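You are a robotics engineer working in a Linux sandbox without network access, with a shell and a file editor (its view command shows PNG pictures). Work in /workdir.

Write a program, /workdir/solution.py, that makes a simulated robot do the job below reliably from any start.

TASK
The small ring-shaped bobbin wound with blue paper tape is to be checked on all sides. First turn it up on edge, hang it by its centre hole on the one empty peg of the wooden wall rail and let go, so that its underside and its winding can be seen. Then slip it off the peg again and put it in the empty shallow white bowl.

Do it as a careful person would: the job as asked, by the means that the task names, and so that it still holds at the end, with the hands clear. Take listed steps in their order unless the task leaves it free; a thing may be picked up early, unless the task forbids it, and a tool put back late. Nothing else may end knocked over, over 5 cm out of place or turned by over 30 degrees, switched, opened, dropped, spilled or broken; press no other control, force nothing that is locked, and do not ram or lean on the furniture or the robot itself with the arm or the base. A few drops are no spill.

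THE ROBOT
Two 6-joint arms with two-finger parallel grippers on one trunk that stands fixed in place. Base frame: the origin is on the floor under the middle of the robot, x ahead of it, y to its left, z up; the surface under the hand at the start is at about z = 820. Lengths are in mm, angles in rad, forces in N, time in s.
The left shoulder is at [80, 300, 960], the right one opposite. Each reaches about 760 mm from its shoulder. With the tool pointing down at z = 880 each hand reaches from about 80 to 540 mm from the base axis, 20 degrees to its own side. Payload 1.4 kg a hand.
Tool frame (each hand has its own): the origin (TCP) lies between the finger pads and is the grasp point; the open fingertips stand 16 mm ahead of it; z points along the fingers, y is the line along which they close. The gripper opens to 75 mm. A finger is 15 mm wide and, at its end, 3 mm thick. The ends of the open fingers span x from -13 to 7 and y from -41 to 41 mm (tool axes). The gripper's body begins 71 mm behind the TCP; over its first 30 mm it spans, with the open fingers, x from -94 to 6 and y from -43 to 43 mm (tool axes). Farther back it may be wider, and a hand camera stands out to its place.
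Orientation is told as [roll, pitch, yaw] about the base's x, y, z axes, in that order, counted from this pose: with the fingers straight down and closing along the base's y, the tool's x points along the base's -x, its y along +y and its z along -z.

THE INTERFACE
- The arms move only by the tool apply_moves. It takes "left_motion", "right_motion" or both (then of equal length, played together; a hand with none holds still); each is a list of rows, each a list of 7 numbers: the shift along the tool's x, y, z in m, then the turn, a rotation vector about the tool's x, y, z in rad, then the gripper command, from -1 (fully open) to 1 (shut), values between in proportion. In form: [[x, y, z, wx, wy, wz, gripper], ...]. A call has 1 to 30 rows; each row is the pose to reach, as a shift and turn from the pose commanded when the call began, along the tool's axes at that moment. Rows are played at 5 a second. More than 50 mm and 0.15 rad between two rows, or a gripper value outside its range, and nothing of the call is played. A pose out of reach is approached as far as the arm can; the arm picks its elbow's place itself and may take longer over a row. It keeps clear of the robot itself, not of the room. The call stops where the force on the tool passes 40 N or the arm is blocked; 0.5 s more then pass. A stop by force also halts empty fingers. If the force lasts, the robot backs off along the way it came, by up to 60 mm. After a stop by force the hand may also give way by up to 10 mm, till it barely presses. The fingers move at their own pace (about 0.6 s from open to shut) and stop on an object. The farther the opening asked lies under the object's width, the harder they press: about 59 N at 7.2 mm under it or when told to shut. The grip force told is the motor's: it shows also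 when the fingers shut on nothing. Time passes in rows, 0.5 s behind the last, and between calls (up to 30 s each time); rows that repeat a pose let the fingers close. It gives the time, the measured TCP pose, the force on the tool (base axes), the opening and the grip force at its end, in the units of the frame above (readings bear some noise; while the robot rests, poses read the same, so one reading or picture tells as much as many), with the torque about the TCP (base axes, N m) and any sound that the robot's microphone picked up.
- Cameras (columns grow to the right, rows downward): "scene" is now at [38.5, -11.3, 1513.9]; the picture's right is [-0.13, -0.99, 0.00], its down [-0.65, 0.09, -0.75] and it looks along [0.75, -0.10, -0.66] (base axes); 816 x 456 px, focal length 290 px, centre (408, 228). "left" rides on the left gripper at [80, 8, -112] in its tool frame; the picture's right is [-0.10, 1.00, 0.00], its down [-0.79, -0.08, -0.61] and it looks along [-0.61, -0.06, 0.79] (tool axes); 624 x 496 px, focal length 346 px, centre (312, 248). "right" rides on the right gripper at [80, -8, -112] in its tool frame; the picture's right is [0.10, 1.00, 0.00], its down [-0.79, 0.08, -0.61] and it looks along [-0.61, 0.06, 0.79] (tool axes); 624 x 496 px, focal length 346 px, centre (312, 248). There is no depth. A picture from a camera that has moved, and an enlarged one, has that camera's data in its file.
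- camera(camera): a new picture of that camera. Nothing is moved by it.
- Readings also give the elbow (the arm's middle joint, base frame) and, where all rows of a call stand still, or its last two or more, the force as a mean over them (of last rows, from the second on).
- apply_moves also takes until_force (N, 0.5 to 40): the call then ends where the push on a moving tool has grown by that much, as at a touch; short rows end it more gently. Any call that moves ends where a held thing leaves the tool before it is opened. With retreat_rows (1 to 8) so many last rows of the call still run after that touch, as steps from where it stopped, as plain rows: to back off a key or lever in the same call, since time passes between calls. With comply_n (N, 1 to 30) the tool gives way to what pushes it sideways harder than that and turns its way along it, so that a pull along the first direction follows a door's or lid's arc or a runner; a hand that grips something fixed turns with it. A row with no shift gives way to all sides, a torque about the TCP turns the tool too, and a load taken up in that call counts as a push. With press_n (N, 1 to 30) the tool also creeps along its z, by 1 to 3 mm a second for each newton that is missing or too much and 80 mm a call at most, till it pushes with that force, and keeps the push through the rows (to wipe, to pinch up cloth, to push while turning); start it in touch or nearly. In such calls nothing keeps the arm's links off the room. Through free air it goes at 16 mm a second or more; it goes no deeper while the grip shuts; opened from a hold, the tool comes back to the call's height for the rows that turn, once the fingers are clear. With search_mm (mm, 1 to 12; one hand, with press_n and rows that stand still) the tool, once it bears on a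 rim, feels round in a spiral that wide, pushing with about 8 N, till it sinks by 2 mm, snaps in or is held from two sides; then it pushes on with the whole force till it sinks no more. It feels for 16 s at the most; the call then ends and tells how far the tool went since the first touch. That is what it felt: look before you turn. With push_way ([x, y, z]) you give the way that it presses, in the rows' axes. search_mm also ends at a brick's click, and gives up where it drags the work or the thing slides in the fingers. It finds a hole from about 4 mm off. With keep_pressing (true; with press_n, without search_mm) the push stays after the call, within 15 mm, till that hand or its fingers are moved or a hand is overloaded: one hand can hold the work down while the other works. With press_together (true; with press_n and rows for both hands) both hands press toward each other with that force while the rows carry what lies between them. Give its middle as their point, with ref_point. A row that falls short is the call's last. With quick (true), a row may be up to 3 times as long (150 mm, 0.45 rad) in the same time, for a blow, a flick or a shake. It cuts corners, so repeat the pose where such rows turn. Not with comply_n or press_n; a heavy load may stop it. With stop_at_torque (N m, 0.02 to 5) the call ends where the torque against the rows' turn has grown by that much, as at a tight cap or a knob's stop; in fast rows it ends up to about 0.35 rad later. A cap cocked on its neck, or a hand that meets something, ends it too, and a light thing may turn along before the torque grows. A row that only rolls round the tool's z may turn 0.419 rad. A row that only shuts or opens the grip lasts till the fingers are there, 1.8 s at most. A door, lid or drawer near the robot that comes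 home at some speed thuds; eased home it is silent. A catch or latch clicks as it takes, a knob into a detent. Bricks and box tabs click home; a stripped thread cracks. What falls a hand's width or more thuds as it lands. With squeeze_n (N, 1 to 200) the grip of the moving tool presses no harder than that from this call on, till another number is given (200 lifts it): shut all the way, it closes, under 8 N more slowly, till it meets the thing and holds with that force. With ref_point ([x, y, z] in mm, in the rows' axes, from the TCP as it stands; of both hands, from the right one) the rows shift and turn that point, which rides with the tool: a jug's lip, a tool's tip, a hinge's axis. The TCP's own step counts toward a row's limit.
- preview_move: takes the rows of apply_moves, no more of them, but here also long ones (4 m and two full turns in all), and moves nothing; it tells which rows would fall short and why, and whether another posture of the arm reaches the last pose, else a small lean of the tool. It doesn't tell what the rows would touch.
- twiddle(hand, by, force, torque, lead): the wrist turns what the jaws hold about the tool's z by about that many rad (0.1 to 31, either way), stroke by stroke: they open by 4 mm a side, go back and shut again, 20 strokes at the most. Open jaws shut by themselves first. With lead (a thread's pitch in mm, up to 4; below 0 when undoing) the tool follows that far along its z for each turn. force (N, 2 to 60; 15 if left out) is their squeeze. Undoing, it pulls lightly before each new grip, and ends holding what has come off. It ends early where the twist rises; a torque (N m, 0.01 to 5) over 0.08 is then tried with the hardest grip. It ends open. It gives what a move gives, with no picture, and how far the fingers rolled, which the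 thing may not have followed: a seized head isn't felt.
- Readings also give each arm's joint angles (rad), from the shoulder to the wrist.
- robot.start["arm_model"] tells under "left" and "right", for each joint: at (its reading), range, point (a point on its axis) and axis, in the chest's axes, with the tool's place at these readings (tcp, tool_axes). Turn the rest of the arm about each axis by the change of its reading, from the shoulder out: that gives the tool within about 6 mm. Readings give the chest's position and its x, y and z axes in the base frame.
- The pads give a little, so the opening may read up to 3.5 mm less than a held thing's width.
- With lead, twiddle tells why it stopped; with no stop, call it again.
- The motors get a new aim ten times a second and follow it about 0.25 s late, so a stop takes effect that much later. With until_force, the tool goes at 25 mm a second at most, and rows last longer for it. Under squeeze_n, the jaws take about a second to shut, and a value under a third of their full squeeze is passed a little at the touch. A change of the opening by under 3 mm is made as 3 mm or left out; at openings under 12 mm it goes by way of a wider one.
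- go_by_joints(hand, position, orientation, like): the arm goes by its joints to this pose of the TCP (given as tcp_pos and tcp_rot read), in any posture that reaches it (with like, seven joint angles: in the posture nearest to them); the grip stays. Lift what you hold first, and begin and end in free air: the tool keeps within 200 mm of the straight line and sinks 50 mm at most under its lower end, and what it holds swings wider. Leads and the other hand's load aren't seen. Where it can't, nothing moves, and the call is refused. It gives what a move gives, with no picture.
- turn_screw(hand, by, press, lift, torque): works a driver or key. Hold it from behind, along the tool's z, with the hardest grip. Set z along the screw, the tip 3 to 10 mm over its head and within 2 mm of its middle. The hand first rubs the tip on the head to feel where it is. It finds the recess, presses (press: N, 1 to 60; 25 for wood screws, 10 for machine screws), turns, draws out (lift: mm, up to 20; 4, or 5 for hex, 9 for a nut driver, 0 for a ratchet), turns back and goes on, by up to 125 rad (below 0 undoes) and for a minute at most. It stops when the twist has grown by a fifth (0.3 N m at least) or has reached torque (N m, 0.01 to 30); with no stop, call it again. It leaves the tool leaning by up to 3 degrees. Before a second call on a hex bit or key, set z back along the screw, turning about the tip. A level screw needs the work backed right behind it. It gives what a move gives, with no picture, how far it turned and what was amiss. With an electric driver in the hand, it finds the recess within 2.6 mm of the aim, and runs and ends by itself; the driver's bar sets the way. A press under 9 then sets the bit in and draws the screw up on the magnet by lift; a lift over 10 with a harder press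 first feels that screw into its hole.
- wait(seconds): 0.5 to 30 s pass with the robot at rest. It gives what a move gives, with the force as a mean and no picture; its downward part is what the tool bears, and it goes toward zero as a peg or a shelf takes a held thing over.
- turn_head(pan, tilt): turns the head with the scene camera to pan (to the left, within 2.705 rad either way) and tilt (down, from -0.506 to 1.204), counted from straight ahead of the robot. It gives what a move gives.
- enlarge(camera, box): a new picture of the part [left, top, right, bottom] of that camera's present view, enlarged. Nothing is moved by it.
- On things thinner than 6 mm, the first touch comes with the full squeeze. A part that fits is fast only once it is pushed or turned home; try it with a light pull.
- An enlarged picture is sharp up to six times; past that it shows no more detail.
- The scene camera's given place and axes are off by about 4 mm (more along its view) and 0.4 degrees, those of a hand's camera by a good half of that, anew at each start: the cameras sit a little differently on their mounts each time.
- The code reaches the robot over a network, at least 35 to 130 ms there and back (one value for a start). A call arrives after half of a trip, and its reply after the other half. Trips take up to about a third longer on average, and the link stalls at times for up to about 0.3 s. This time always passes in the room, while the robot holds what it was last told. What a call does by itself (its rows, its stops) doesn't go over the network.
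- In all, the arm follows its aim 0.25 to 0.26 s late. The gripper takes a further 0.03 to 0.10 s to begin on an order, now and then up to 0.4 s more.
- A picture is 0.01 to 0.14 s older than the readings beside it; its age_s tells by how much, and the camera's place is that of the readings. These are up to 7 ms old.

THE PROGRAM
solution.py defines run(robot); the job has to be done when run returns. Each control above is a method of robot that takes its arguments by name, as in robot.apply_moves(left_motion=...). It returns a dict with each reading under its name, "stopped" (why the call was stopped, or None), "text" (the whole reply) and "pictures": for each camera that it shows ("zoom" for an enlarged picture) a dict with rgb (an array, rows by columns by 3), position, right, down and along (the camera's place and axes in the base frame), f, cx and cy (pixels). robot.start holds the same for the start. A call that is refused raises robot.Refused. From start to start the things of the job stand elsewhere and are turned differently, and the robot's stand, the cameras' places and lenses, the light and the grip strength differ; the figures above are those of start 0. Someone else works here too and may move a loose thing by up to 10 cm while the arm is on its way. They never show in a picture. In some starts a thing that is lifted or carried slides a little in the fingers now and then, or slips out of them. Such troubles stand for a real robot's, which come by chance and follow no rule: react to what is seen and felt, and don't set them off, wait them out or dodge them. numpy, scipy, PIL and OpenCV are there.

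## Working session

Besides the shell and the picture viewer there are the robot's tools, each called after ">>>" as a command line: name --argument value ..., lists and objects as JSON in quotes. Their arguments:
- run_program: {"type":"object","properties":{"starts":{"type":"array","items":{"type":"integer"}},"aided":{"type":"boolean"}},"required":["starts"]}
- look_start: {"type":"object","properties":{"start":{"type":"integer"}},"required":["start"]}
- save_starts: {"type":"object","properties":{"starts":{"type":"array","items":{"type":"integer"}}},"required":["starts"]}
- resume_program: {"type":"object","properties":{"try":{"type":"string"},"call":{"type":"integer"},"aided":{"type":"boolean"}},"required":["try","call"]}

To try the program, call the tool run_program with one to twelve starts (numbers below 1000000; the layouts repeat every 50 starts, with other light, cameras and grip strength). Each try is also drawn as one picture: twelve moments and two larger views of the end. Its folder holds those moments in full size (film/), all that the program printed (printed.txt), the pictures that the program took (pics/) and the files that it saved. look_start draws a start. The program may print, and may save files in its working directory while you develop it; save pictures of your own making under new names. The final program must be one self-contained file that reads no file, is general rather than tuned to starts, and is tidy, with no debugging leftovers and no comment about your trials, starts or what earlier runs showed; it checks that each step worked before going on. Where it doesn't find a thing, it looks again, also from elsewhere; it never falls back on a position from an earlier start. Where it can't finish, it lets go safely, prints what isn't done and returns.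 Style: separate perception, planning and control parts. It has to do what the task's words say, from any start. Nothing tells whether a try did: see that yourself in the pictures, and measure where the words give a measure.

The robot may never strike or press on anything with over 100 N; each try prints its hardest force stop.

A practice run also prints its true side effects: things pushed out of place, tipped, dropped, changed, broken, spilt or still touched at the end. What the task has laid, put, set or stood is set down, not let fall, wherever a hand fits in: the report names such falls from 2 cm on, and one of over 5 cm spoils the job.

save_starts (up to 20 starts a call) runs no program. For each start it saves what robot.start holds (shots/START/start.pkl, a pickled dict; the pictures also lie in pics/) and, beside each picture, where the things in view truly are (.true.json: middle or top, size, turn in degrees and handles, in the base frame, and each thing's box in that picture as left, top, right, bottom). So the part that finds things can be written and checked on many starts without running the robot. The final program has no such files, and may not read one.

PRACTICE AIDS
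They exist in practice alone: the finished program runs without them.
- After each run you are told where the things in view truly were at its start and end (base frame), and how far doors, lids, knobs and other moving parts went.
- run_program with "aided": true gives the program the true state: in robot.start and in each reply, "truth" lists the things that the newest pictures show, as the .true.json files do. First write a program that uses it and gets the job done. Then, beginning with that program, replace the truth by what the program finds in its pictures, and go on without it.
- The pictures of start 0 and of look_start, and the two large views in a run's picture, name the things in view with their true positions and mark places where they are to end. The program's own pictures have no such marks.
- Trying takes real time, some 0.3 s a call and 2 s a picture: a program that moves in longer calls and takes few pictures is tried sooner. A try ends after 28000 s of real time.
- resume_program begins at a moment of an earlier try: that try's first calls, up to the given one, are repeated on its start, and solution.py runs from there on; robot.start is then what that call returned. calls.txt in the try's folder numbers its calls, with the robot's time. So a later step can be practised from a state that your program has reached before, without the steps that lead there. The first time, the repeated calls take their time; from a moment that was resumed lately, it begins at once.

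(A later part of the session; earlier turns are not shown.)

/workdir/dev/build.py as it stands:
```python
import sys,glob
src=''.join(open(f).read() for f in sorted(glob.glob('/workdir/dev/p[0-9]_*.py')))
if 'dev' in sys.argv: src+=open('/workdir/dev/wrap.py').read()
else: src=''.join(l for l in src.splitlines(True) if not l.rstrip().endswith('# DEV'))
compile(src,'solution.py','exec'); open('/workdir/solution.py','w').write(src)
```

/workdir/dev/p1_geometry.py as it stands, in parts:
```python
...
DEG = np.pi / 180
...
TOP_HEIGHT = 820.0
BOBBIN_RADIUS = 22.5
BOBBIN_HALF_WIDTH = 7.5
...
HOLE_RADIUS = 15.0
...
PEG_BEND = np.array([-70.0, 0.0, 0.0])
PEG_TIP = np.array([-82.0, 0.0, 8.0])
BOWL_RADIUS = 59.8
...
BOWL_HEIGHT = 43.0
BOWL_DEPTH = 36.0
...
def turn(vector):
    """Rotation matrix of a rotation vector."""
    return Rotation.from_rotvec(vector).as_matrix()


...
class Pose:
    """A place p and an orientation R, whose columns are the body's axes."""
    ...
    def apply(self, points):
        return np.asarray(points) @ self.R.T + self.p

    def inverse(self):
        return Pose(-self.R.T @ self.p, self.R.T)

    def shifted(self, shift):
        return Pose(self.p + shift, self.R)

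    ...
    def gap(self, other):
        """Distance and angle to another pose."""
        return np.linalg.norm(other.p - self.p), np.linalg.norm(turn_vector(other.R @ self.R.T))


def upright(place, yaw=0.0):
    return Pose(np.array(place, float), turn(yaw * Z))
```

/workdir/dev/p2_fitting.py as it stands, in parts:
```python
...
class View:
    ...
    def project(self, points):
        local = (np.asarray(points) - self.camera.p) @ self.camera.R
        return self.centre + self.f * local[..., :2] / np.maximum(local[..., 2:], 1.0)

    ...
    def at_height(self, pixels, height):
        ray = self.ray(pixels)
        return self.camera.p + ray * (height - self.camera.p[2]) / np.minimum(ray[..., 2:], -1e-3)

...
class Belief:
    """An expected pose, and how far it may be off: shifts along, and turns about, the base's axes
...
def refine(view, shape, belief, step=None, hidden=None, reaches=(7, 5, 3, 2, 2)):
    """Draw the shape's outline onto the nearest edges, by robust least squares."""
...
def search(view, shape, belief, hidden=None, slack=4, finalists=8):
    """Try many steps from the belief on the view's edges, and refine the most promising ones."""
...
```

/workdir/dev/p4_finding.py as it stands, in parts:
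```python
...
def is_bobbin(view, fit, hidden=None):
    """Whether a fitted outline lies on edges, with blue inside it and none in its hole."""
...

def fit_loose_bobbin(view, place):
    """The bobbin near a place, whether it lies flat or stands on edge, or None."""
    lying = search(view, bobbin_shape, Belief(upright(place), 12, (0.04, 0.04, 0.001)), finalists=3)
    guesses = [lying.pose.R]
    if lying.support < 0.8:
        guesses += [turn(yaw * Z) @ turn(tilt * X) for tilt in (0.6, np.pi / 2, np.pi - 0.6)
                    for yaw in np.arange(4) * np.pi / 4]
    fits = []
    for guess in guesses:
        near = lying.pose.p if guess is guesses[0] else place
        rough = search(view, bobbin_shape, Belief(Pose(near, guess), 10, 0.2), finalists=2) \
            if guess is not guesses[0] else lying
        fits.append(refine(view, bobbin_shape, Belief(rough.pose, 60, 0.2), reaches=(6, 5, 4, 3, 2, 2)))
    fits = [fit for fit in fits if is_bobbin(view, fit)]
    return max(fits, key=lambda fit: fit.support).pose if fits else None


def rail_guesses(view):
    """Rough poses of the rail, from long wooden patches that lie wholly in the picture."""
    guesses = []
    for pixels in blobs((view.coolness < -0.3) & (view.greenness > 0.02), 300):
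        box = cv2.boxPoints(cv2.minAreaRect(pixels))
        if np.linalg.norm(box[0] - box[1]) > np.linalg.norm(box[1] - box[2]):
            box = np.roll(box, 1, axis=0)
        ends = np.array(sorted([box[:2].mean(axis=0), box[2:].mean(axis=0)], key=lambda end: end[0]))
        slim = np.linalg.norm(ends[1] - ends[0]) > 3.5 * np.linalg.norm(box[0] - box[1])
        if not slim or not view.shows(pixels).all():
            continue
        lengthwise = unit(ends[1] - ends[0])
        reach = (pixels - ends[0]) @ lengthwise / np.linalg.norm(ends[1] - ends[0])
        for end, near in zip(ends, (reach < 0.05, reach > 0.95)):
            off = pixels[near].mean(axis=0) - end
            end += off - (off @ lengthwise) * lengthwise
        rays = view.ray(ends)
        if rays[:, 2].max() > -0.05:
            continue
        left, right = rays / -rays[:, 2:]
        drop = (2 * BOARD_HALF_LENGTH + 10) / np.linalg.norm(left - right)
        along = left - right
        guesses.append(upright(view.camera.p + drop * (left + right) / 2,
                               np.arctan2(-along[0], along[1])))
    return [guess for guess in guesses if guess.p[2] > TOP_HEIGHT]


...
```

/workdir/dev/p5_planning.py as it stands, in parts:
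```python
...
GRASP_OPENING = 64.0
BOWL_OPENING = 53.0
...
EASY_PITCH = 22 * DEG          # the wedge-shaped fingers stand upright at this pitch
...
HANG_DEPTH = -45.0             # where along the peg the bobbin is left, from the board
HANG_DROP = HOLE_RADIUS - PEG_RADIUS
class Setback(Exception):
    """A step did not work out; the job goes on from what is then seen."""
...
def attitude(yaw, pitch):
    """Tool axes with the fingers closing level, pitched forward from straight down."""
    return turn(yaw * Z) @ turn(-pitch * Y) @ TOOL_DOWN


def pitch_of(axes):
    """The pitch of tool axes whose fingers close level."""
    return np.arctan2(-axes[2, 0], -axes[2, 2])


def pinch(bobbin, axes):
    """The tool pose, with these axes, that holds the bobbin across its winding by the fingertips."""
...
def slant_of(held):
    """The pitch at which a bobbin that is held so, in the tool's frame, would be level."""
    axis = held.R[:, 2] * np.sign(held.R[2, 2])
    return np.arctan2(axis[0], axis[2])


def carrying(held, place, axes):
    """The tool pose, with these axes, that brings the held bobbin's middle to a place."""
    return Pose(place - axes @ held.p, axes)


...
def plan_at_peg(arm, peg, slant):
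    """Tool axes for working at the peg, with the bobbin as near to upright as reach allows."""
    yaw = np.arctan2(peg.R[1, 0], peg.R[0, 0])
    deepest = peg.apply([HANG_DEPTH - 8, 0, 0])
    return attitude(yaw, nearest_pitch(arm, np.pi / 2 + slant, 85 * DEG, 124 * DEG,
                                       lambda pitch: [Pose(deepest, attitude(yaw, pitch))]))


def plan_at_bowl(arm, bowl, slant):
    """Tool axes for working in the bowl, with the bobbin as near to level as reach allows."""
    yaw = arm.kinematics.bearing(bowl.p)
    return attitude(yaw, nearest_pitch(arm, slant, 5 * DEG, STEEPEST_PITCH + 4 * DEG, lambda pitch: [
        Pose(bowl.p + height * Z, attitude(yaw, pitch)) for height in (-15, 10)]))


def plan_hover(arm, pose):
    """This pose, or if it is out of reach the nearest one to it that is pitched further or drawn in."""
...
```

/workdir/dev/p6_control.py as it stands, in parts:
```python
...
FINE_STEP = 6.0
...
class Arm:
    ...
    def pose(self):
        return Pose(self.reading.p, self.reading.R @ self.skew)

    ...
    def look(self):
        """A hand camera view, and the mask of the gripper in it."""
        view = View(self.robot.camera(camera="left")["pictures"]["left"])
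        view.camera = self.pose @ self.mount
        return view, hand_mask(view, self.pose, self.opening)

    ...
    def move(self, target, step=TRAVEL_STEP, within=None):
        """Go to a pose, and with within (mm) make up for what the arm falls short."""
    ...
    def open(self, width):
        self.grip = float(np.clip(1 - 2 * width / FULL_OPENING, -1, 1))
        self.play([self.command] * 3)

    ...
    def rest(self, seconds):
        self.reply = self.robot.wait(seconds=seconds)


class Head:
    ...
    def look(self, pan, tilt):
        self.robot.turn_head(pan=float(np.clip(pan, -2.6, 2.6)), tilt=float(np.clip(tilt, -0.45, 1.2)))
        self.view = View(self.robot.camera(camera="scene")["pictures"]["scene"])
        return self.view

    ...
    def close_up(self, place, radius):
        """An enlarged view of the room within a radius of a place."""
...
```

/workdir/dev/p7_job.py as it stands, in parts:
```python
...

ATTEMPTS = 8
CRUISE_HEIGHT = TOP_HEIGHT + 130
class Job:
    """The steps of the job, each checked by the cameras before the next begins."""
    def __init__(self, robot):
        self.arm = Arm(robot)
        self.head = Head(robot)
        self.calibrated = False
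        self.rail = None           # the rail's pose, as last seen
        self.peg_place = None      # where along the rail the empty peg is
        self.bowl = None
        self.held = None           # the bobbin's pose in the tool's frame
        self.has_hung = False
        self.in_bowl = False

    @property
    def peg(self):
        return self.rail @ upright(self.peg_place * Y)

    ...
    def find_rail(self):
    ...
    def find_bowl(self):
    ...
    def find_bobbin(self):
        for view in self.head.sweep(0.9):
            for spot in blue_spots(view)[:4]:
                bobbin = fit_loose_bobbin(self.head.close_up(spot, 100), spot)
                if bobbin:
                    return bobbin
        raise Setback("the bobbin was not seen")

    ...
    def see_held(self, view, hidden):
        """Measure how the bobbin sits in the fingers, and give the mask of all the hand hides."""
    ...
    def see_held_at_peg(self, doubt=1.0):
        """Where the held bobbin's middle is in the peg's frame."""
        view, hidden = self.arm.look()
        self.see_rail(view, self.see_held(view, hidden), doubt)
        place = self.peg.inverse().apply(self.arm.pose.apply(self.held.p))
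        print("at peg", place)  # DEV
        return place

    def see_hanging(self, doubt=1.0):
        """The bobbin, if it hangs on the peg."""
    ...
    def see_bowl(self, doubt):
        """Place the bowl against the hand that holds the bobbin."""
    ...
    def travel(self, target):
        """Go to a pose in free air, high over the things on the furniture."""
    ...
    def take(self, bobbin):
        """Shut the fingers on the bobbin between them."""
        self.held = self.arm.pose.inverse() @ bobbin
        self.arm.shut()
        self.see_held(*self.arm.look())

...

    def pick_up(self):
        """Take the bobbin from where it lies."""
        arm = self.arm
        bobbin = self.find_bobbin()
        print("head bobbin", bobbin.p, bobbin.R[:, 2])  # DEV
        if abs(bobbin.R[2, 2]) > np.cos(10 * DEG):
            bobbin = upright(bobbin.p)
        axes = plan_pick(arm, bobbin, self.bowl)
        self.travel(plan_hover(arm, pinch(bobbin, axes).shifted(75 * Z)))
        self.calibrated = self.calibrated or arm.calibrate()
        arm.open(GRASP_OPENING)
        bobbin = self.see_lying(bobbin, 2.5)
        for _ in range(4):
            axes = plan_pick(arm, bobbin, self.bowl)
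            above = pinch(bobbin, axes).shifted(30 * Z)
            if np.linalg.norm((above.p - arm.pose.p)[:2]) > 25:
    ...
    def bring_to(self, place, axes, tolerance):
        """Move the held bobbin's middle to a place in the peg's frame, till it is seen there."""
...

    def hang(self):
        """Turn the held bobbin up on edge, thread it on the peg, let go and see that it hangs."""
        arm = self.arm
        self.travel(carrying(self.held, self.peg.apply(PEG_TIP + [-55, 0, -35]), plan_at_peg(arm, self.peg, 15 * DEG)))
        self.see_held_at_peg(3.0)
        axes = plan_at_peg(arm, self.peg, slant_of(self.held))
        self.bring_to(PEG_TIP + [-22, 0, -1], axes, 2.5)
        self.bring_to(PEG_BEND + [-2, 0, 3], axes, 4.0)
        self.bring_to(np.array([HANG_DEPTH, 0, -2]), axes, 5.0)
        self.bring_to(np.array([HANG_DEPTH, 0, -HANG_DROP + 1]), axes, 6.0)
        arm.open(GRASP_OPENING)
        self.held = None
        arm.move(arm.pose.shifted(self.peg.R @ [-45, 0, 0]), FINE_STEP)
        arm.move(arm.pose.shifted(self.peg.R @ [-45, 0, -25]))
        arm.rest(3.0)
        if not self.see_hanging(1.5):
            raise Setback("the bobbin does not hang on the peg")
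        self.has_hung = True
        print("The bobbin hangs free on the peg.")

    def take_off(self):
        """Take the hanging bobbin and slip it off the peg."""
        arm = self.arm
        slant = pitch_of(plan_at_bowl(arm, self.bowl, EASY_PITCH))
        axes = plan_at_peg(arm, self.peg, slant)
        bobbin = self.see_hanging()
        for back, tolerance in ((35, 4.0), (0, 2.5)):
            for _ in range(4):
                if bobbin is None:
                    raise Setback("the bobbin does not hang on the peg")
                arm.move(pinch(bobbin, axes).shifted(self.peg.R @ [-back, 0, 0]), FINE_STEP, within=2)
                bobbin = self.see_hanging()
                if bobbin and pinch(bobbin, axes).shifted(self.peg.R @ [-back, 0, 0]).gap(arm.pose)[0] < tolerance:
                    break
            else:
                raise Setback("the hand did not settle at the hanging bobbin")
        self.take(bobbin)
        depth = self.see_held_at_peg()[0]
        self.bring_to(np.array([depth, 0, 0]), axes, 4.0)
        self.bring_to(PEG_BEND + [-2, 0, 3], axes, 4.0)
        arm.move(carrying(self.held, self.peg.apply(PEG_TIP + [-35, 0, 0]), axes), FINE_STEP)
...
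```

```bash
cd /workdir/dev; python3 - <<'EOF'
s=open('p4_finding.py').read()
a=s.index('def fit_loose_bobbin('); b=s.index('def rail_guesses(')
s=s[:a]+'''def fit_loose_bobbin(view, place):
    """The bobbin near a place, whether it lies flat, leans or stands on edge, or None.

    Its size in the picture tells how far off it is."""
    leaning = [turn(yaw * Z) @ turn(tilt * X) for tilt in (0.6, np.pi / 2, np.pi - 0.6)
               for yaw in np.arange(4) * np.pi / 4]
    fits = []
    for axes, doubt in [(np.eye(3), 0.04)] + [(axes, 0.2) for axes in leaning]:
        rough = search(view, bobbin_shape, Belief(Pose(place, axes), 12, doubt), finalists=3)
        fit = refine(view, bobbin_shape, Belief(rough.pose, 60, 0.2), reaches=(6, 5, 4, 3, 2, 2))
        if is_bobbin(view, fit):
            fits.append(fit)
            if fit.support > 0.8:
                break
    return max(fits, key=lambda fit: fit.support).pose if fits else None


def settle(view, bobbin):
    """Put a bobbin that seems to lie flat level, and on the top if it is about that high."""
    if abs(bobbin.R[2, 2]) < np.cos(10 * DEG):
        return bobbin
    height = TOP_HEIGHT + BOBBIN_HALF_WIDTH
    if abs(bobbin.p[2] - height) > 35:
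        return upright(bobbin.p)
    return upright(view.at_height(view.project(bobbin.p), height))


'''+s[b:]
open('p4_finding.py','w').write(s)

s=open('p7_job.py').read()
s=s.replace('''                bobbin = fit_loose_bobbin(self.head.close_up(spot, 100), spot)
                if bobbin:
                    return bobbin
''','''                bobbin = fit_loose_bobbin(self.head.close_up(spot, 100), spot)
                if bobbin:
                    return settle(view, bobbin)
''')
s=s.replace('''        if abs(bobbin.R[2, 2]) > np.cos(10 * DEG):
            bobbin = upright(bobbin.p)
''','')
s=s.replace('''        self.has_hung = False
        self.in_bowl = False
''','''        self.on_peg = False        # whether the peg may be through the bobbin
        self.has_hung = False
''')
a=s.index('    def hang(self):')
s=s[:a]+'''    def hang(self):
        """Turn the held bobbin up on edge, thread it on the peg and let go."""
        arm = self.arm
        axes = plan_at_peg(arm, self.peg, 15 * DEG)
        self.travel(carrying(self.held, self.peg.apply(PEG_TIP + [-55, 0, -30]), axes))
        self.see_held_at_peg(3.0)
        axes = plan_at_peg(arm, self.peg, slant_of(self.held))
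        self.bring_to(PEG_TIP + [-22, 0, -1], axes, 3.0)
        self.on_peg = True
        self.bring_to(PEG_BEND + [-2, 0, 3], axes, 4.0)
        self.bring_to(np.array([HANG_DEPTH, 0, -1]), axes, 5.0)
        self.bring_to(np.array([HANG_DEPTH, 0, -HANG_DROP + 2]), axes, 6.0)
        arm.open(GRASP_OPENING)
        arm.move(arm.pose.shifted(self.peg.R @ [-45, 0, 0]), FINE_STEP)

    def check_hanging(self):
        """Stand back from the peg, and see whether the bobbin hangs there by itself."""
        arm = self.arm
        arm.open(GRASP_OPENING)
        self.travel(Pose(self.peg.apply([HANG_DEPTH - 100, 0, -35]), plan_at_peg(arm, self.peg, EASY_PITCH)))
        arm.rest(3.0)
        bobbin = self.see_hanging(2.0)
        self.on_peg = bobbin is not None
        self.has_hung |= self.on_peg
        if not self.on_peg:
            raise Setback("the bobbin does not hang on the peg")
        return bobbin

    def take_off(self, bobbin):
        """Take the hanging bobbin and slip it off the peg."""
        arm = self.arm
        slant = pitch_of(plan_at_bowl(arm, self.bowl, EASY_PITCH))
        axes = plan_at_peg(arm, self.peg, slant)
        for back, tolerance in ((35, 4.0), (0, 2.5)):
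            for _ in range(4):
                arm.move(pinch(bobbin, axes).shifted(self.peg.R @ [-back, 0, 0]), FINE_STEP, within=2)
                bobbin = self.see_hanging()
                if bobbin is None:
                    raise Setback("the hanging bobbin was lost from sight")
                if pinch(bobbin, axes).shifted(self.peg.R @ [-back, 0, 0]).gap(arm.pose)[0] < tolerance:
                    break
            else:
                raise Setback("the hand did not settle at the hanging bobbin")
        self.take(bobbin)
        depth = self.peg.inverse().apply(bobbin.p)[0]
        self.bring_to(np.array([depth, 0, 1]), axes, 4.0)
        self.bring_to(PEG_BEND + [-2, 0, 4], axes, 4.0)
        arm.move(carrying(self.held, self.peg.apply(PEG_TIP + [-35, 0, 0]), axes), FINE_STEP)
        self.see_held(*arm.look())
        self.on_peg = False

    def put_in_bowl(self):
        """Set the held bobbin down on the bowl's floor and let go."""
        arm = self.arm
        self.find_bowl()
        print("head bowl", self.bowl.p)  # DEV
        axes = plan_at_bowl(arm, self.bowl, slant_of(self.held))
        self.travel(plan_hover(arm, carrying(self.held, self.bowl.p + 40 * Z, axes)))
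        self.see_bowl(2.5)
        axes = plan_at_bowl(arm, self.bowl, slant_of(self.held))
        for height, tolerance in ((15.0, 4.0), (None, 2.5)):
            for _ in range(4):
                if height is None:
                    lean = abs(slant_of(self.held) - pitch_of(axes))
                    place = (-BOWL_DEPTH + BOBBIN_HALF_WIDTH * np.cos(lean) + BOBBIN_RADIUS * np.sin(lean)) * Z
                else:
                    place = height * Z
                arm.move(carrying(self.held, self.bowl.p + place, axes), FINE_STEP, within=2)
                self.see_bowl(1.0)
                off = arm.pose.apply(self.held.p) - self.bowl.p - place
                print("bowl off", off, pitch_of(axes) / DEG)  # DEV
                if np.linalg.norm(off) < tolerance:
                    break
            else:
                if np.linalg.norm(off) > 2.5 * tolerance:
                    raise Setback("the bobbin did not get to its place in the bowl")
        arm.open(BOWL_OPENING)
        arm.move(plan_hover(arm, arm.pose.shifted(45 * Z)), FINE_STEP)

    def stand_clear(self):
        """Take the hand up and to its own side, out of the head camera's way."""
        shoulder = self.arm.kinematics.points[0]
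        place = np.array([shoulder[0] + 340, shoulder[1] + 20, CRUISE_HEIGHT + 40])
        self.travel(Pose(place, attitude(0.0, 35 * DEG)))

    def back_off(self):
        """Get the hand into free air. The bobbin is let go only where the peg will carry it."""
        arm = self.arm
        if self.on_peg:
            place = self.peg.inverse().apply(arm.pose.apply(self.held.p))
            if not arm.gripping or (place[0] > PEG_BEND[0] and np.hypot(*place[1:]) < HOLE_RADIUS):
                arm.open(GRASP_OPENING)
            if place[0] > PEG_TIP[0] - 30:
                arm.move(arm.pose.shifted(self.peg.R @ [PEG_TIP[0] - 35 - place[0], 0, 0]), FINE_STEP)
            self.on_peg = not arm.gripping
        else:
            if not arm.gripping:
                arm.open(GRASP_OPENING)
            self.stand_clear()

    def advance(self):
        """Do the next step from the state that things are in; tell whether the job is done."""
        if self.rail is None:
            self.find_rail()
            print("head peg", self.peg.apply([-35, 0, 4]))  # DEV
        if self.arm.gripping and self.has_hung:
            self.put_in_bowl()
            self.stand_clear()
        elif self.arm.gripping:
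            self.hang()
        elif self.on_peg:
            self.take_off(self.check_hanging())
        else:
            self.find_bowl()
            bobbin = self.find_bobbin()
            print("head bobbin", bobbin.p, bobbin.R[:, 2], "bowl", self.bowl.p)  # DEV
            if self.has_hung and lies_in(bobbin, self.bowl):
                return True
            self.pick_up(bobbin)
        return False


def run(robot):
    job = Job(robot)
    setbacks, upset = 0, False
    for _ in range(MOST_STEPS):
        try:
            if upset:
                upset = False
                job.back_off()
            if job.advance():
                print("Done: the bobbin has hung on the peg and now lies in the bowl.")
                return
        except (Setback, robot.Refused) as trouble:
            print(f"Setback: {trouble}.")
            setbacks, upset = setbacks + 1, True
            if setbacks == MOST_SETBACKS:
                break
    print("Not done")
'''
s=s.replace('ATTEMPTS = 8','MOST_STEPS = 40\nMOST_SETBACKS = 6')
s=s.replace('''    def pick_up(self):
        """Take the bobbin from where it lies."""
        arm = self.arm
        bobbin = self.find_bobbin()
        print("head bobbin", bobbin.p, bobbin.R[:, 2])  # DEV
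''','''    def pick_up(self, bobbin):
        """Take the bobbin from where it lies."""
        arm = self.arm
''')
open('p7_job.py','w').write(s)
open('p4_finding.py','a').write('''
def lies_in(bobbin, bowl):
    offset = bobbin.p - bowl.p
    return np.linalg.norm(offset[:2]) < BOWL_RADIUS - BOBBIN_RADIUS and -BOWL_HEIGHT - 10 < offset[2] < 10


''')
EOF
python3 build.py dev
```

```text
(no output)
```

>>> run_program --starts '[0,1,2,4,5,6]' --aided true

```text
start 0: the program ran to its end; ended at 115 s after 72 calls; force stops 0; side effects: none; picture: runs/009_start0/film.png
truly, at the start (base frame, mm): paper tape roll middle [435.0, 49.0, 827.0], turned -68.0 degrees; fourth tape peg top [700.0, 295.0, 1119.0], turned -90.0 degrees; bead dish top [509.0, -128.0, 827.0], turned -38.0 degrees; stirring stick middle [347.0, -295.0, 821.0], turned -6.0 degrees; paint cup middle [367.0, -220.0, 851.0], turned -90.0 degrees; yellow card leaf middle [315.0, 303.0, 764.0], turned to 158.0 degrees (shut 180.0, open 0.0); folded card middle [315.0, 300.0, 750.0], turned -95.0 degrees; cotton rag middle [443.0, -477.0, 821.0], its own corners [[336.0, -380.0, 821.0], [344.0, -578.0, 821.0], [543.0, -570.0, 821.0], [535.0, -373.0, 821.0]], 100% lying open; green card leaf middle [310.0, 428.0, 764.0], turned to 158.0 degrees (shut 180.0, open 0.0); folded card middle [310.0, 425.0, 750.0], turned -87.0 degrees; bead dish middle [509.0, -128.0, 842.0], turned -38.0 degrees; seal embosser ram middle [596.0, 275.0, 771.0], slid to 0.0 (shut 0.0, open 6.0); water jug middle [623.0, -339.0, 883.0], turned 70.0 degrees; seal embosser lever middle [641.0, 273.0, 819.0], turned to -0.0 degrees (shut 0.0, open 24.0); seal embosser middle [615.0, 274.0, 776.0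], turned -93.0 degrees; top right craft chest drawer middle [442.0, -409.0, 661.0], slid to 0.0 (shut 0.0, open 343.0)
truly, at the end (base frame, mm): paper tape roll middle [689.0, 295.0, 1103.0], turned -90.0 degrees; fourth tape peg top [700.0, 295.0, 1119.0], turned -90.0 degrees; bead dish top [509.0, -128.0, 827.0], turned -38.0 degrees; stirring stick middle [347.0, -295.0, 821.0], turned -6.0 degrees; paint cup middle [367.0, -220.0, 851.0], turned -90.0 degrees; paper tape roll middle [703.0, 405.0, 1104.0], turned -90.0 degrees; cotton rag middle [443.0, -477.0, 821.0], its own corners [[336.0, -380.0, 821.0], [344.0, -578.0, 821.0], [543.0, -570.0, 821.0], [535.0, -373.0, 821.0]], 100% lying open; bead dish middle [509.0, -128.0, 842.0], turned -38.0 degrees; seal embosser lever middle [641.0, 273.0, 819.0], turned to -0.0 degrees (shut 0.0, open 24.0); water jug middle [623.0, -339.0, 883.0], turned 70.0 degrees; corner rounder lever middle [650.0, 386.0, 819.0], turned to -0.0 degrees (shut 0.0, open 24.0); paper tape roll middle [703.0, 515.0, 1104.0], turned -90.0 degrees; top right craft chest drawer middle [442.0, -409.0, 661.0], slid to 0.0 (shut 0.0, open 343.0); seal embosser middle [615.0, 274.0, 776.0], turned -93.0 degrees; glue bottle middle [650.0, -180.0, 894.0], turned -82.0 degrees; lid middle [650.0, -180.0, 963.0], turned -82.0 degrees
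truly, parts that move: yellow card leaf turns from 180 (shut) to 0 (open) degrees: 158 at the start, 158 to 158 on the way, 158 at the end; green card leaf turns from 180 (shut) to 0 (open) degrees: 158 at the start, 158 to 158 on the way, 158 at the end; seal embosser ram slides from 0 (shut) to 6 (open) mm: 0 at the start, 0 to 0 on the way, 0 at the end; seal embosser lever turns from 0 (shut) to 24 (open) degrees: -0 at the start, -0 to -0 on the way, -0 at the end; top right craft chest drawer slides from 0 (shut) to 343 (open) mm: 0 at the start, 0 to 0 on the way, 0 at the end; top left craft chest drawer slides from 0 (shut) to 343 (open) mm: 0 at the start, 0 to 0 on the way, 0 at the end; corner rounder lever turns from 0 (shut) to 24 (open) degrees: -0 at the start, -0 to -0 on the way, -0 at the end
Setback: the arm did not get to its place.
Setback: the arm did not get to its place.
Setback: the arm did not get to its place.
Setback: the arm did not get to its place.
Setback: the arm did not get to its place.
Setback: the arm did not get to its place.
Not done
real 122 cpu 18

start 1: the program ran to its end; ended at 200 s after 139 calls; force stops 0; side effects: washi blue on the floor; picture: runs/009_start1/film.png
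truly, at the start (base frame, mm): paper tape roll middle [443.0, 164.0, 827.0], turned -51.0 degrees; fourth tape peg top [800.0, 345.0, 1119.0], turned -90.0 degrees; bead dish top [546.0, -31.0, 827.0], turned 117.0 degrees; stirring stick middle [448.0, -245.0, 821.0], turned -6.0 degrees; yellow card leaf middle [415.0, 353.0, 764.0], turned to 158.0 degrees (shut 180.0, open 0.0); folded card middle [415.0, 350.0, 750.0], turned -95.0 degrees; paint cup middle [468.0, -170.0, 851.0], turned -90.0 degrees; card tag middle [260.0, 350.0, 750.0], turned -81.0 degrees; cotton rag middle [543.0, -427.0, 821.0], its own corners [[436.0, -330.0, 821.0], [444.0, -528.0, 821.0], [643.0, -520.0, 821.0], [635.0, -323.0, 821.0]], 100% lying open; green card leaf middle [410.0, 478.0, 764.0], turned to 158.0 degrees (shut 180.0, open 0.0); folded card middle [410.0, 475.0, 750.0], turned -87.0 degrees; card tag middle [270.0, 435.0, 750.0], turned -94.0 degrees; top right craft chest drawer middle [542.0, -359.0, 661.0], slid to 0.0 (shut 0.0, open 343.0); card tag middle [265.0, 515.0, 750.0], turned -84.0 degrees; bead dish middle [546.0, -31.0, 842.0], turned 117.0 degrees; ink pad lid middle [485.0, 585.0, 762.0], turned -78.0 degrees
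truly, at the end (base frame, mm): paper tape roll middle [731.0, 204.0, 7.0], turned -170.0 degrees; fourth tape peg top [800.0, 345.0, 1119.0], turned -90.0 degrees; bead dish top [546.0, -31.0, 827.0], turned 117.0 degrees; stirring stick middle [448.0, -245.0, 821.0], turned -6.0 degrees; paint cup middle [468.0, -170.0, 851.0], turned -90.0 degrees; cotton rag middle [543.0, -427.0, 821.0], its own corners [[436.0, -330.0, 821.0], [444.0, -528.0, 821.0], [643.0, -520.0, 821.0], [635.0, -323.0, 821.0]], 100% lying open; yellow card leaf middle [415.0, 353.0, 764.0], turned to 158.0 degrees (shut 180.0, open 0.0); folded card middle [415.0, 350.0, 750.0], turned -95.0 degrees; top right craft chest drawer middle [542.0, -359.0, 661.0], slid to 0.0 (shut 0.0, open 343.0); bead dish middle [546.0, -31.0, 842.0], turned 117.0 degrees; card tag middle [260.0, 350.0, 750.0], turned -81.0 degrees; green card leaf middle [410.0, 478.0, 764.0], turned to 158.0 degrees (shut 180.0, open 0.0); folded card middle [410.0, 475.0, 750.0], turned -87.0 degrees; water jug middle [723.0, -289.0, 883.0], turned 70.0 degrees; card tag middle [270.0, 435.0, 750.0], turned -94.0 degrees; seal embosser lever middle [741.0, 323.0, 819.0], turned to -0.0 degrees (shut 0.0, open 24.0)
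truly, parts that move: yellow card leaf turns from 180 (shut) to 0 (open) degrees: 158 at the start, 158 to 158 on the way, 158 at the end; green card leaf turns from 180 (shut) to 0 (open) degrees: 158 at the start, 158 to 158 on the way, 158 at the end; top right craft chest drawer slides from 0 (shut) to 343 (open) mm: 0 at the start, 0 to 0 on the way, 0 at the end; top left craft chest drawer slides from 0 (shut) to 343 (open) mm: 0 at the start, 0 to 0 on the way, 0 at the end; seal embosser ram slides from 0 (shut) to 6 (open) mm: 0 at the start, 0 to 0 on the way, 0 at the end; seal embosser lever turns from 0 (shut) to 24 (open) degrees: -0 at the start, -0 to -0 on the way, -0 at the end; corner rounder lever turns from 0 (shut) to 24 (open) degrees: -0 at the start, -0 to -0 on the way, -0 at the end
Setback: the held bobbin was not seen.
Setback: the held bobbin was not seen.
STOP 92 stopped in row 11 (left hand): the held thing left the tool; the commanded pose is now the measured one
Setback: the move was stopped: stopped in row 11 (left hand): the held thing left the tool; the commanded pose is now the measured one.
Setback: the held bobbin was not seen.
Setback: the arm did not get to its place.
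STOP 139 stopped in row 13 (left hand): the held thing left the tool; the commanded pose is now the measured one
Setback: the move was stopped: stopped in row 13 (left hand): the held thing left the tool; the commanded pose is now the measured one.
Not done
real 256 cpu 33

start 2: the program ran to its end; ended at 133 s after 93 calls; force stops 0; side effects: none; picture: runs/009_start2/film.png
truly, at the start (base frame, mm): paper tape roll middle [376.0, 126.0, 827.0], turned 157.0 degrees; fourth tape peg top [750.0, 395.0, 1119.0], turned -90.0 degrees; bead dish top [501.0, 12.0, 827.0], turned -109.0 degrees; cotton rag middle [493.0, -377.0, 821.0], its own corners [[386.0, -280.0, 821.0], [394.0, -478.0, 821.0], [593.0, -470.0, 821.0], [585.0, -273.0, 821.0]], 100% lying open; stirring stick middle [491.0, -195.0, 821.0], turned -6.0 degrees; yellow card leaf middle [365.0, 403.0, 764.0], turned to 158.0 degrees (shut 180.0, open 0.0); folded card middle [365.0, 400.0, 750.0], turned -95.0 degrees; paint cup middle [511.0, -120.0, 851.0], turned -90.0 degrees; top right craft chest drawer middle [492.0, -309.0, 661.0], slid to 0.0 (shut 0.0, open 343.0); card tag middle [210.0, 400.0, 750.0], turned -81.0 degrees; green card leaf middle [360.0, 528.0, 764.0], turned to 158.0 degrees (shut 180.0, open 0.0); folded card middle [360.0, 525.0, 750.0], turned -87.0 degrees; seal embosser ram middle [646.0, 375.0, 771.0], slid to 0.0 (shut 0.0, open 6.0); card tag middle [220.0, 485.0, 750.0], turned -94.0 degrees; water jug middle [673.0, -239.0, 883.0], turned 70.0 degrees; seal embosser middle [665.0, 374.0, 776.0], turned -93.0 degrees
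truly, at the end (base frame, mm): paper tape roll middle [497.0, 13.0, 834.0], turned 149.0 degrees; fourth tape peg top [750.0, 395.0, 1119.0], turned -90.0 degrees; bead dish top [500.0, 12.0, 827.0], turned -110.0 degrees; cotton rag middle [493.0, -377.0, 821.0], its own corners [[386.0, -280.0, 821.0], [394.0, -478.0, 821.0], [593.0, -470.0, 821.0], [585.0, -273.0, 821.0]], 100% lying open; stirring stick middle [491.0, -195.0, 821.0], turned -6.0 degrees; paint cup middle [511.0, -120.0, 851.0], turned -90.0 degrees; top right craft chest drawer middle [492.0, -309.0, 661.0], slid to 0.0 (shut 0.0, open 343.0); yellow card leaf middle [365.0, 403.0, 764.0], turned to 158.0 degrees (shut 180.0, open 0.0); folded card middle [365.0, 400.0, 750.0], turned -95.0 degrees; water jug middle [673.0, -239.0, 883.0], turned 70.0 degrees; green card leaf middle [360.0, 528.0, 764.0], turned to 158.0 degrees (shut 180.0, open 0.0); folded card middle [360.0, 525.0, 750.0], turned -87.0 degrees; card tag middle [210.0, 400.0, 750.0], turned -81.0 degrees; sponge middle [700.0, -420.0, 836.0]; bead dish middle [500.0, 12.0, 842.0], turned -110.0 degrees; water mister middle [730.0, -320.0, 878.0], turned -90.0 degrees
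truly, parts that move: yellow card leaf turns from 180 (shut) to 0 (open) degrees: 158 at the start, 158 to 158 on the way, 158 at the end; top right craft chest drawer slides from 0 (shut) to 343 (open) mm: 0 at the start, 0 to 0 on the way, 0 at the end; green card leaf turns from 180 (shut) to 0 (open) degrees: 158 at the start, 158 to 158 on the way, 158 at the end; seal embosser ram slides from 0 (shut) to 6 (open) mm: 0 at the start, 0 to 0 on the way, 0 at the end; seal embosser lever turns from 0 (shut) to 24 (open) degrees: -0 at the start, -0 to -0 on the way, -0 at the end; top left craft chest drawer slides from 0 (shut) to 343 (open) mm: 0 at the start, 0 to 0 on the way, 0 at the end; mister button slides from 0 (shut) to 7 (open) mm: -0 at the start, -0 to -0 on the way, -0 at the end; corner rounder lever turns from 0 (shut) to 24 (open) degrees: -0 at the start, -0 to -0 on the way, -0 at the end
Done: the bobbin has hung on the peg and now lies in the bowl.
real 161 cpu 25

start 4: the program ran to its end; ended at 122 s after 94 calls; force stops 0; side effects: none; picture: runs/009_start4/film.png
truly, at the start (base frame, mm): paper tape roll middle [366.0, 49.0, 827.0], turned -163.0 degrees; fourth tape peg top [750.0, 345.0, 1119.0], turned -90.0 degrees; bead dish top [501.0, -24.0, 827.0], turned 37.0 degrees; stirring stick middle [391.0, -245.0, 821.0], turned -6.0 degrees; paint cup middle [411.0, -170.0, 851.0], turned -90.0 degrees; yellow card leaf middle [365.0, 353.0, 764.0], turned to 158.0 degrees (shut 180.0, open 0.0); folded card middle [365.0, 350.0, 750.0], turned -95.0 degrees; cotton rag middle [493.0, -427.0, 821.0], its own corners [[386.0, -330.0, 821.0], [394.0, -528.0, 821.0], [593.0, -520.0, 821.0], [585.0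, -323.0, 821.0]], 100% lying open; green card leaf middle [360.0, 478.0, 764.0], turned to 158.0 degrees (shut 180.0, open 0.0); folded card middle [360.0, 475.0, 750.0], turned -87.0 degrees; card tag middle [210.0, 350.0, 750.0], turned -81.0 degrees; top right craft chest drawer middle [492.0, -359.0, 661.0], slid to 0.0 (shut 0.0, open 343.0); card tag middle [220.0, 435.0, 750.0], turned -94.0 degrees; seal embosser ram middle [646.0, 325.0, 771.0], slid to 0.0 (shut 0.0, open 6.0); water jug middle [673.0, -289.0, 883.0], turned 70.0 degrees; bead dish middle [501.0, -24.0, 842.0], turned 37.0 degrees
truly, at the end (base frame, mm): paper tape roll middle [502.0, -20.0, 834.0], turned -159.0 degrees; fourth tape peg top [750.0, 345.0, 1119.0], turned -90.0 degrees; bead dish top [501.0, -24.0, 827.0], turned 37.0 degrees; stirring stick middle [391.0, -245.0, 821.0], turned -6.0 degrees; paint cup middle [411.0, -170.0, 851.0], turned -90.0 degrees; cotton rag middle [493.0, -427.0, 821.0], its own corners [[386.0, -330.0, 821.0], [394.0, -528.0, 821.0], [593.0, -520.0, 821.0], [585.0, -323.0, 821.0]], 100% lying open; yellow card leaf middle [365.0, 353.0, 764.0], turned to 158.0 degrees (shut 180.0, open 0.0); folded card middle [365.0, 350.0, 750.0], turned -95.0 degrees; top right craft chest drawer middle [492.0, -359.0, 661.0], slid to 0.0 (shut 0.0, open 343.0); green card leaf middle [360.0, 478.0, 764.0], turned to 158.0 degrees (shut 180.0, open 0.0); water jug middle [673.0, -289.0, 883.0], turned 70.0 degrees; folded card middle [360.0, 475.0, 750.0], turned -87.0 degrees; bead dish middle [501.0, -24.0, 842.0], turned 37.0 degrees; card tag middle [210.0, 350.0, 750.0], turned -81.0 degrees; card tag middle [220.0, 435.0, 750.0], turned -94.0 degrees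; water mister middle [730.0, -370.0, 878.0], turned -90.0 degrees
truly, parts that move: yellow card leaf turns from 180 (shut) to 0 (open) degrees: 158 at the start, 158 to 158 on the way, 158 at the end; green card leaf turns from 180 (shut) to 0 (open) degrees: 158 at the start, 158 to 158 on the way, 158 at the end; top right craft chest drawer slides from 0 (shut) to 343 (open) mm: 0 at the start, 0 to 0 on the way, 0 at the end; seal embosser ram slides from 0 (shut) to 6 (open) mm: 0 at the start, 0 to 0 on the way, 0 at the end; seal embosser lever turns from 0 (shut) to 24 (open) degrees: -0 at the start, -0 to -0 on the way, -0 at the end; top left craft chest drawer slides from 0 (shut) to 343 (open) mm: 0 at the start, 0 to 0 on the way, 0 at the end; mister button slides from 0 (shut) to 7 (open) mm: -0 at the start, -0 to -0 on the way, -0 at the end; corner rounder lever turns from 0 (shut) to 24 (open) degrees: -0 at the start, -0 to -0 on the way, -0 at the end
Done: the bobbin has hung on the peg and now lies in the bowl.
real 156 cpu 26

start 5: the program ran to its end; ended at 118 s after 81 calls; force stops 0; side effects: none; picture: runs/009_start5/film.png
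truly, at the start (base frame, mm): paper tape roll middle [452.0, 162.0, 827.0], turned -90.0 degrees; fourth tape peg top [750.0, 345.0, 1119.0], turned -90.0 degrees; bead dish top [400.0, 6.0, 827.0], turned 175.0 degrees; stirring stick middle [460.0, -221.0, 821.0], turned -6.0 degrees; yellow card leaf middle [365.0, 353.0, 764.0], turned to 158.0 degrees (shut 180.0, open 0.0); folded card middle [365.0, 350.0, 750.0], turned -95.0 degrees; cotton rag middle [493.0, -427.0, 821.0], its own corners [[386.0, -330.0, 821.0], [394.0, -528.0, 821.0], [593.0, -520.0, 821.0], [585.0, -323.0, 821.0]], 100% lying open; paint cup middle [480.0, -146.0, 851.0], turned -90.0 degrees; green card leaf middle [360.0, 478.0, 764.0], turned to 158.0 degrees (shut 180.0, open 0.0); folded card middle [360.0, 475.0, 750.0], turned -87.0 degrees; card tag middle [210.0, 350.0, 750.0], turned -81.0 degrees; top right craft chest drawer middle [492.0, -359.0, 661.0], slid to 0.0 (shut 0.0, open 343.0); card tag middle [220.0, 435.0, 750.0], turned -94.0 degrees; seal embosser ram middle [646.0, 325.0, 771.0], slid to 0.0 (shut 0.0, open 6.0); water jug middle [673.0, -289.0, 883.0], turned 70.0 degrees; bead dish middle [400.0, 6.0, 842.0], turned 175.0 degrees
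truly, at the end (base frame, mm): paper tape roll middle [399.0, 7.0, 834.0], turned -114.0 degrees; fourth tape peg top [750.0, 345.0, 1119.0], turned -90.0 degrees; bead dish top [400.0, 6.0, 827.0], turned 175.0 degrees; stirring stick middle [460.0, -221.0, 821.0], turned -6.0 degrees; cotton rag middle [493.0, -427.0, 821.0], its own corners [[386.0, -330.0, 821.0], [394.0, -528.0, 821.0], [593.0, -520.0, 821.0], [585.0, -323.0, 821.0]], 100% lying open; paint cup middle [480.0, -146.0, 851.0], turned -90.0 degrees; yellow card leaf middle [365.0, 353.0, 764.0], turned to 158.0 degrees (shut 180.0, open 0.0); folded card middle [365.0, 350.0, 750.0], turned -95.0 degrees; top right craft chest drawer middle [492.0, -359.0, 661.0], slid to 0.0 (shut 0.0, open 343.0); green card leaf middle [360.0, 478.0, 764.0], turned to 158.0 degrees (shut 180.0, open 0.0); water jug middle [673.0, -289.0, 883.0], turned 70.0 degrees; folded card middle [360.0, 475.0, 750.0], turned -87.0 degrees; card tag middle [210.0, 350.0, 750.0], turned -81.0 degrees; bead dish middle [400.0, 6.0, 842.0], turned 175.0 degrees; card tag middle [220.0, 435.0, 750.0], turned -94.0 degrees; water mister middle [730.0, -370.0, 878.0], turned -90.0 degrees
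truly, parts that move: yellow card leaf turns from 180 (shut) to 0 (open) degrees: 158 at the start, 158 to 158 on the way, 158 at the end; green card leaf turns from 180 (shut) to 0 (open) degrees: 158 at the start, 158 to 158 on the way, 158 at the end; top right craft chest drawer slides from 0 (shut) to 343 (open) mm: 0 at the start, 0 to 0 on the way, 0 at the end; seal embosser ram slides from 0 (shut) to 6 (open) mm: 0 at the start, 0 to 0 on the way, 0 at the end; seal embosser lever turns from 0 (shut) to 24 (open) degrees: -0 at the start, -0 to -0 on the way, -0 at the end; top left craft chest drawer slides from 0 (shut) to 343 (open) mm: 0 at the start, 0 to 0 on the way, 0 at the end; mister button slides from 0 (shut) to 7 (open) mm: -0 at the start, -0 to -0 on the way, -0 at the end; corner rounder lever turns from 0 (shut) to 24 (open) degrees: -0 at the start, -0 to -0 on the way, -0 at the end
Done: the bobbin has hung on the peg and now lies in the bowl.
real 151 cpu 24

start 6: the program ran to its end; ended at 119 s after 79 calls; force stops 0; side effects: none; picture: runs/009_start6/film.png
truly, at the start (base frame, mm): paper tape roll middle [319.0, 107.0, 827.0], turned -87.0 degrees; fourth tape peg top [700.0, 345.0, 1119.0], turned -90.0 degrees; bead dish top [476.0, 35.0, 827.0], turned 23.0 degrees; stirring stick middle [460.0, -245.0, 821.0], turned -6.0 degrees; cotton rag middle [443.0, -427.0, 821.0], its own corners [[336.0, -330.0, 821.0], [344.0, -528.0, 821.0], [543.0, -520.0, 821.0], [535.0, -323.0, 821.0]], 100% lying open; yellow card leaf middle [315.0, 353.0, 764.0], turned to 158.0 degrees (shut 180.0, open 0.0); paint cup middle [480.0, -170.0, 851.0], turned -90.0 degrees; folded card middle [315.0, 350.0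, 750.0], turned -95.0 degrees; seal embosser ram middle [596.0, 325.0, 771.0], slid to 0.0 (shut 0.0, open 6.0); green card leaf middle [310.0, 478.0, 764.0], turned to 158.0 degrees (shut 180.0, open 0.0); water jug middle [623.0, -289.0, 883.0], turned 70.0 degrees; folded card middle [310.0, 475.0, 750.0], turned -87.0 degrees; top right craft chest drawer middle [442.0, -359.0, 661.0], slid to 0.0 (shut 0.0, open 343.0); seal embosser lever middle [641.0, 323.0, 819.0], turned to -0.0 degrees (shut 0.0, open 24.0); seal embosser middle [615.0, 324.0, 776.0], turned -93.0 degrees; card tag middle [160.0, 350.0, 750.0], turned -81.0 degrees
truly, at the end (base frame, mm): paper tape roll middle [474.0, 37.0, 834.0], turned -69.0 degrees; fourth tape peg top [700.0, 345.0, 1119.0], turned -90.0 degrees; bead dish top [476.0, 35.0, 827.0], turned 23.0 degrees; stirring stick middle [460.0, -245.0, 821.0], turned -6.0 degrees; cotton rag middle [443.0, -427.0, 821.0], its own corners [[336.0, -330.0, 821.0], [344.0, -528.0, 821.0], [543.0, -520.0, 821.0], [535.0, -323.0, 821.0]], 100% lying open; paint cup middle [480.0, -170.0, 851.0], turned -90.0 degrees; water jug middle [623.0, -289.0, 883.0], turned 70.0 degrees; top right craft chest drawer middle [442.0, -359.0, 661.0], slid to 0.0 (shut 0.0, open 343.0); yellow card leaf middle [315.0, 353.0, 764.0], turned to 158.0 degrees (shut 180.0, open 0.0); folded card middle [315.0, 350.0, 750.0], turned -95.0 degrees; green card leaf middle [310.0, 478.0, 764.0], turned to 158.0 degrees (shut 180.0, open 0.0); water mister middle [680.0, -370.0, 878.0], turned -90.0 degrees; folded card middle [310.0, 475.0, 750.0], turned -87.0 degrees; seal embosser lever middle [641.0, 323.0, 819.0], turned to -0.0 degrees (shut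 0.0, open 24.0); mister button middle [680.0, -370.0, 953.0], slid to -0.0 (shut 0.0, open 7.0); glue bottle middle [650.0, -130.0, 894.0], turned -82.0 degrees
truly, parts that move: yellow card leaf turns from 180 (shut) to 0 (open) degrees: 158 at the start, 158 to 158 on the way, 158 at the end; seal embosser ram slides from 0 (shut) to 6 (open) mm: 0 at the start, 0 to 0 on the way, 0 at the end; green card leaf turns from 180 (shut) to 0 (open) degrees: 158 at the start, 158 to 158 on the way, 158 at the end; top right craft chest drawer slides from 0 (shut) to 343 (open) mm: 0 at the start, 0 to 0 on the way, 0 at the end; seal embosser lever turns from 0 (shut) to 24 (open) degrees: -0 at the start, -0 to -0 on the way, -0 at the end; mister button slides from 0 (shut) to 7 (open) mm: -0 at the start, -0 to -0 on the way, -0 at the end; top left craft chest drawer slides from 0 (shut) to 343 (open) mm: 0 at the start, 0 to 0 on the way, 0 at the end; corner rounder lever turns from 0 (shut) to 24 (open) degrees: -0 at the start, -0 to -0 on the way, -0 at the end
Done: the bobbin has hung on the peg and now lies in the bowl.
real 147 cpu 23
```

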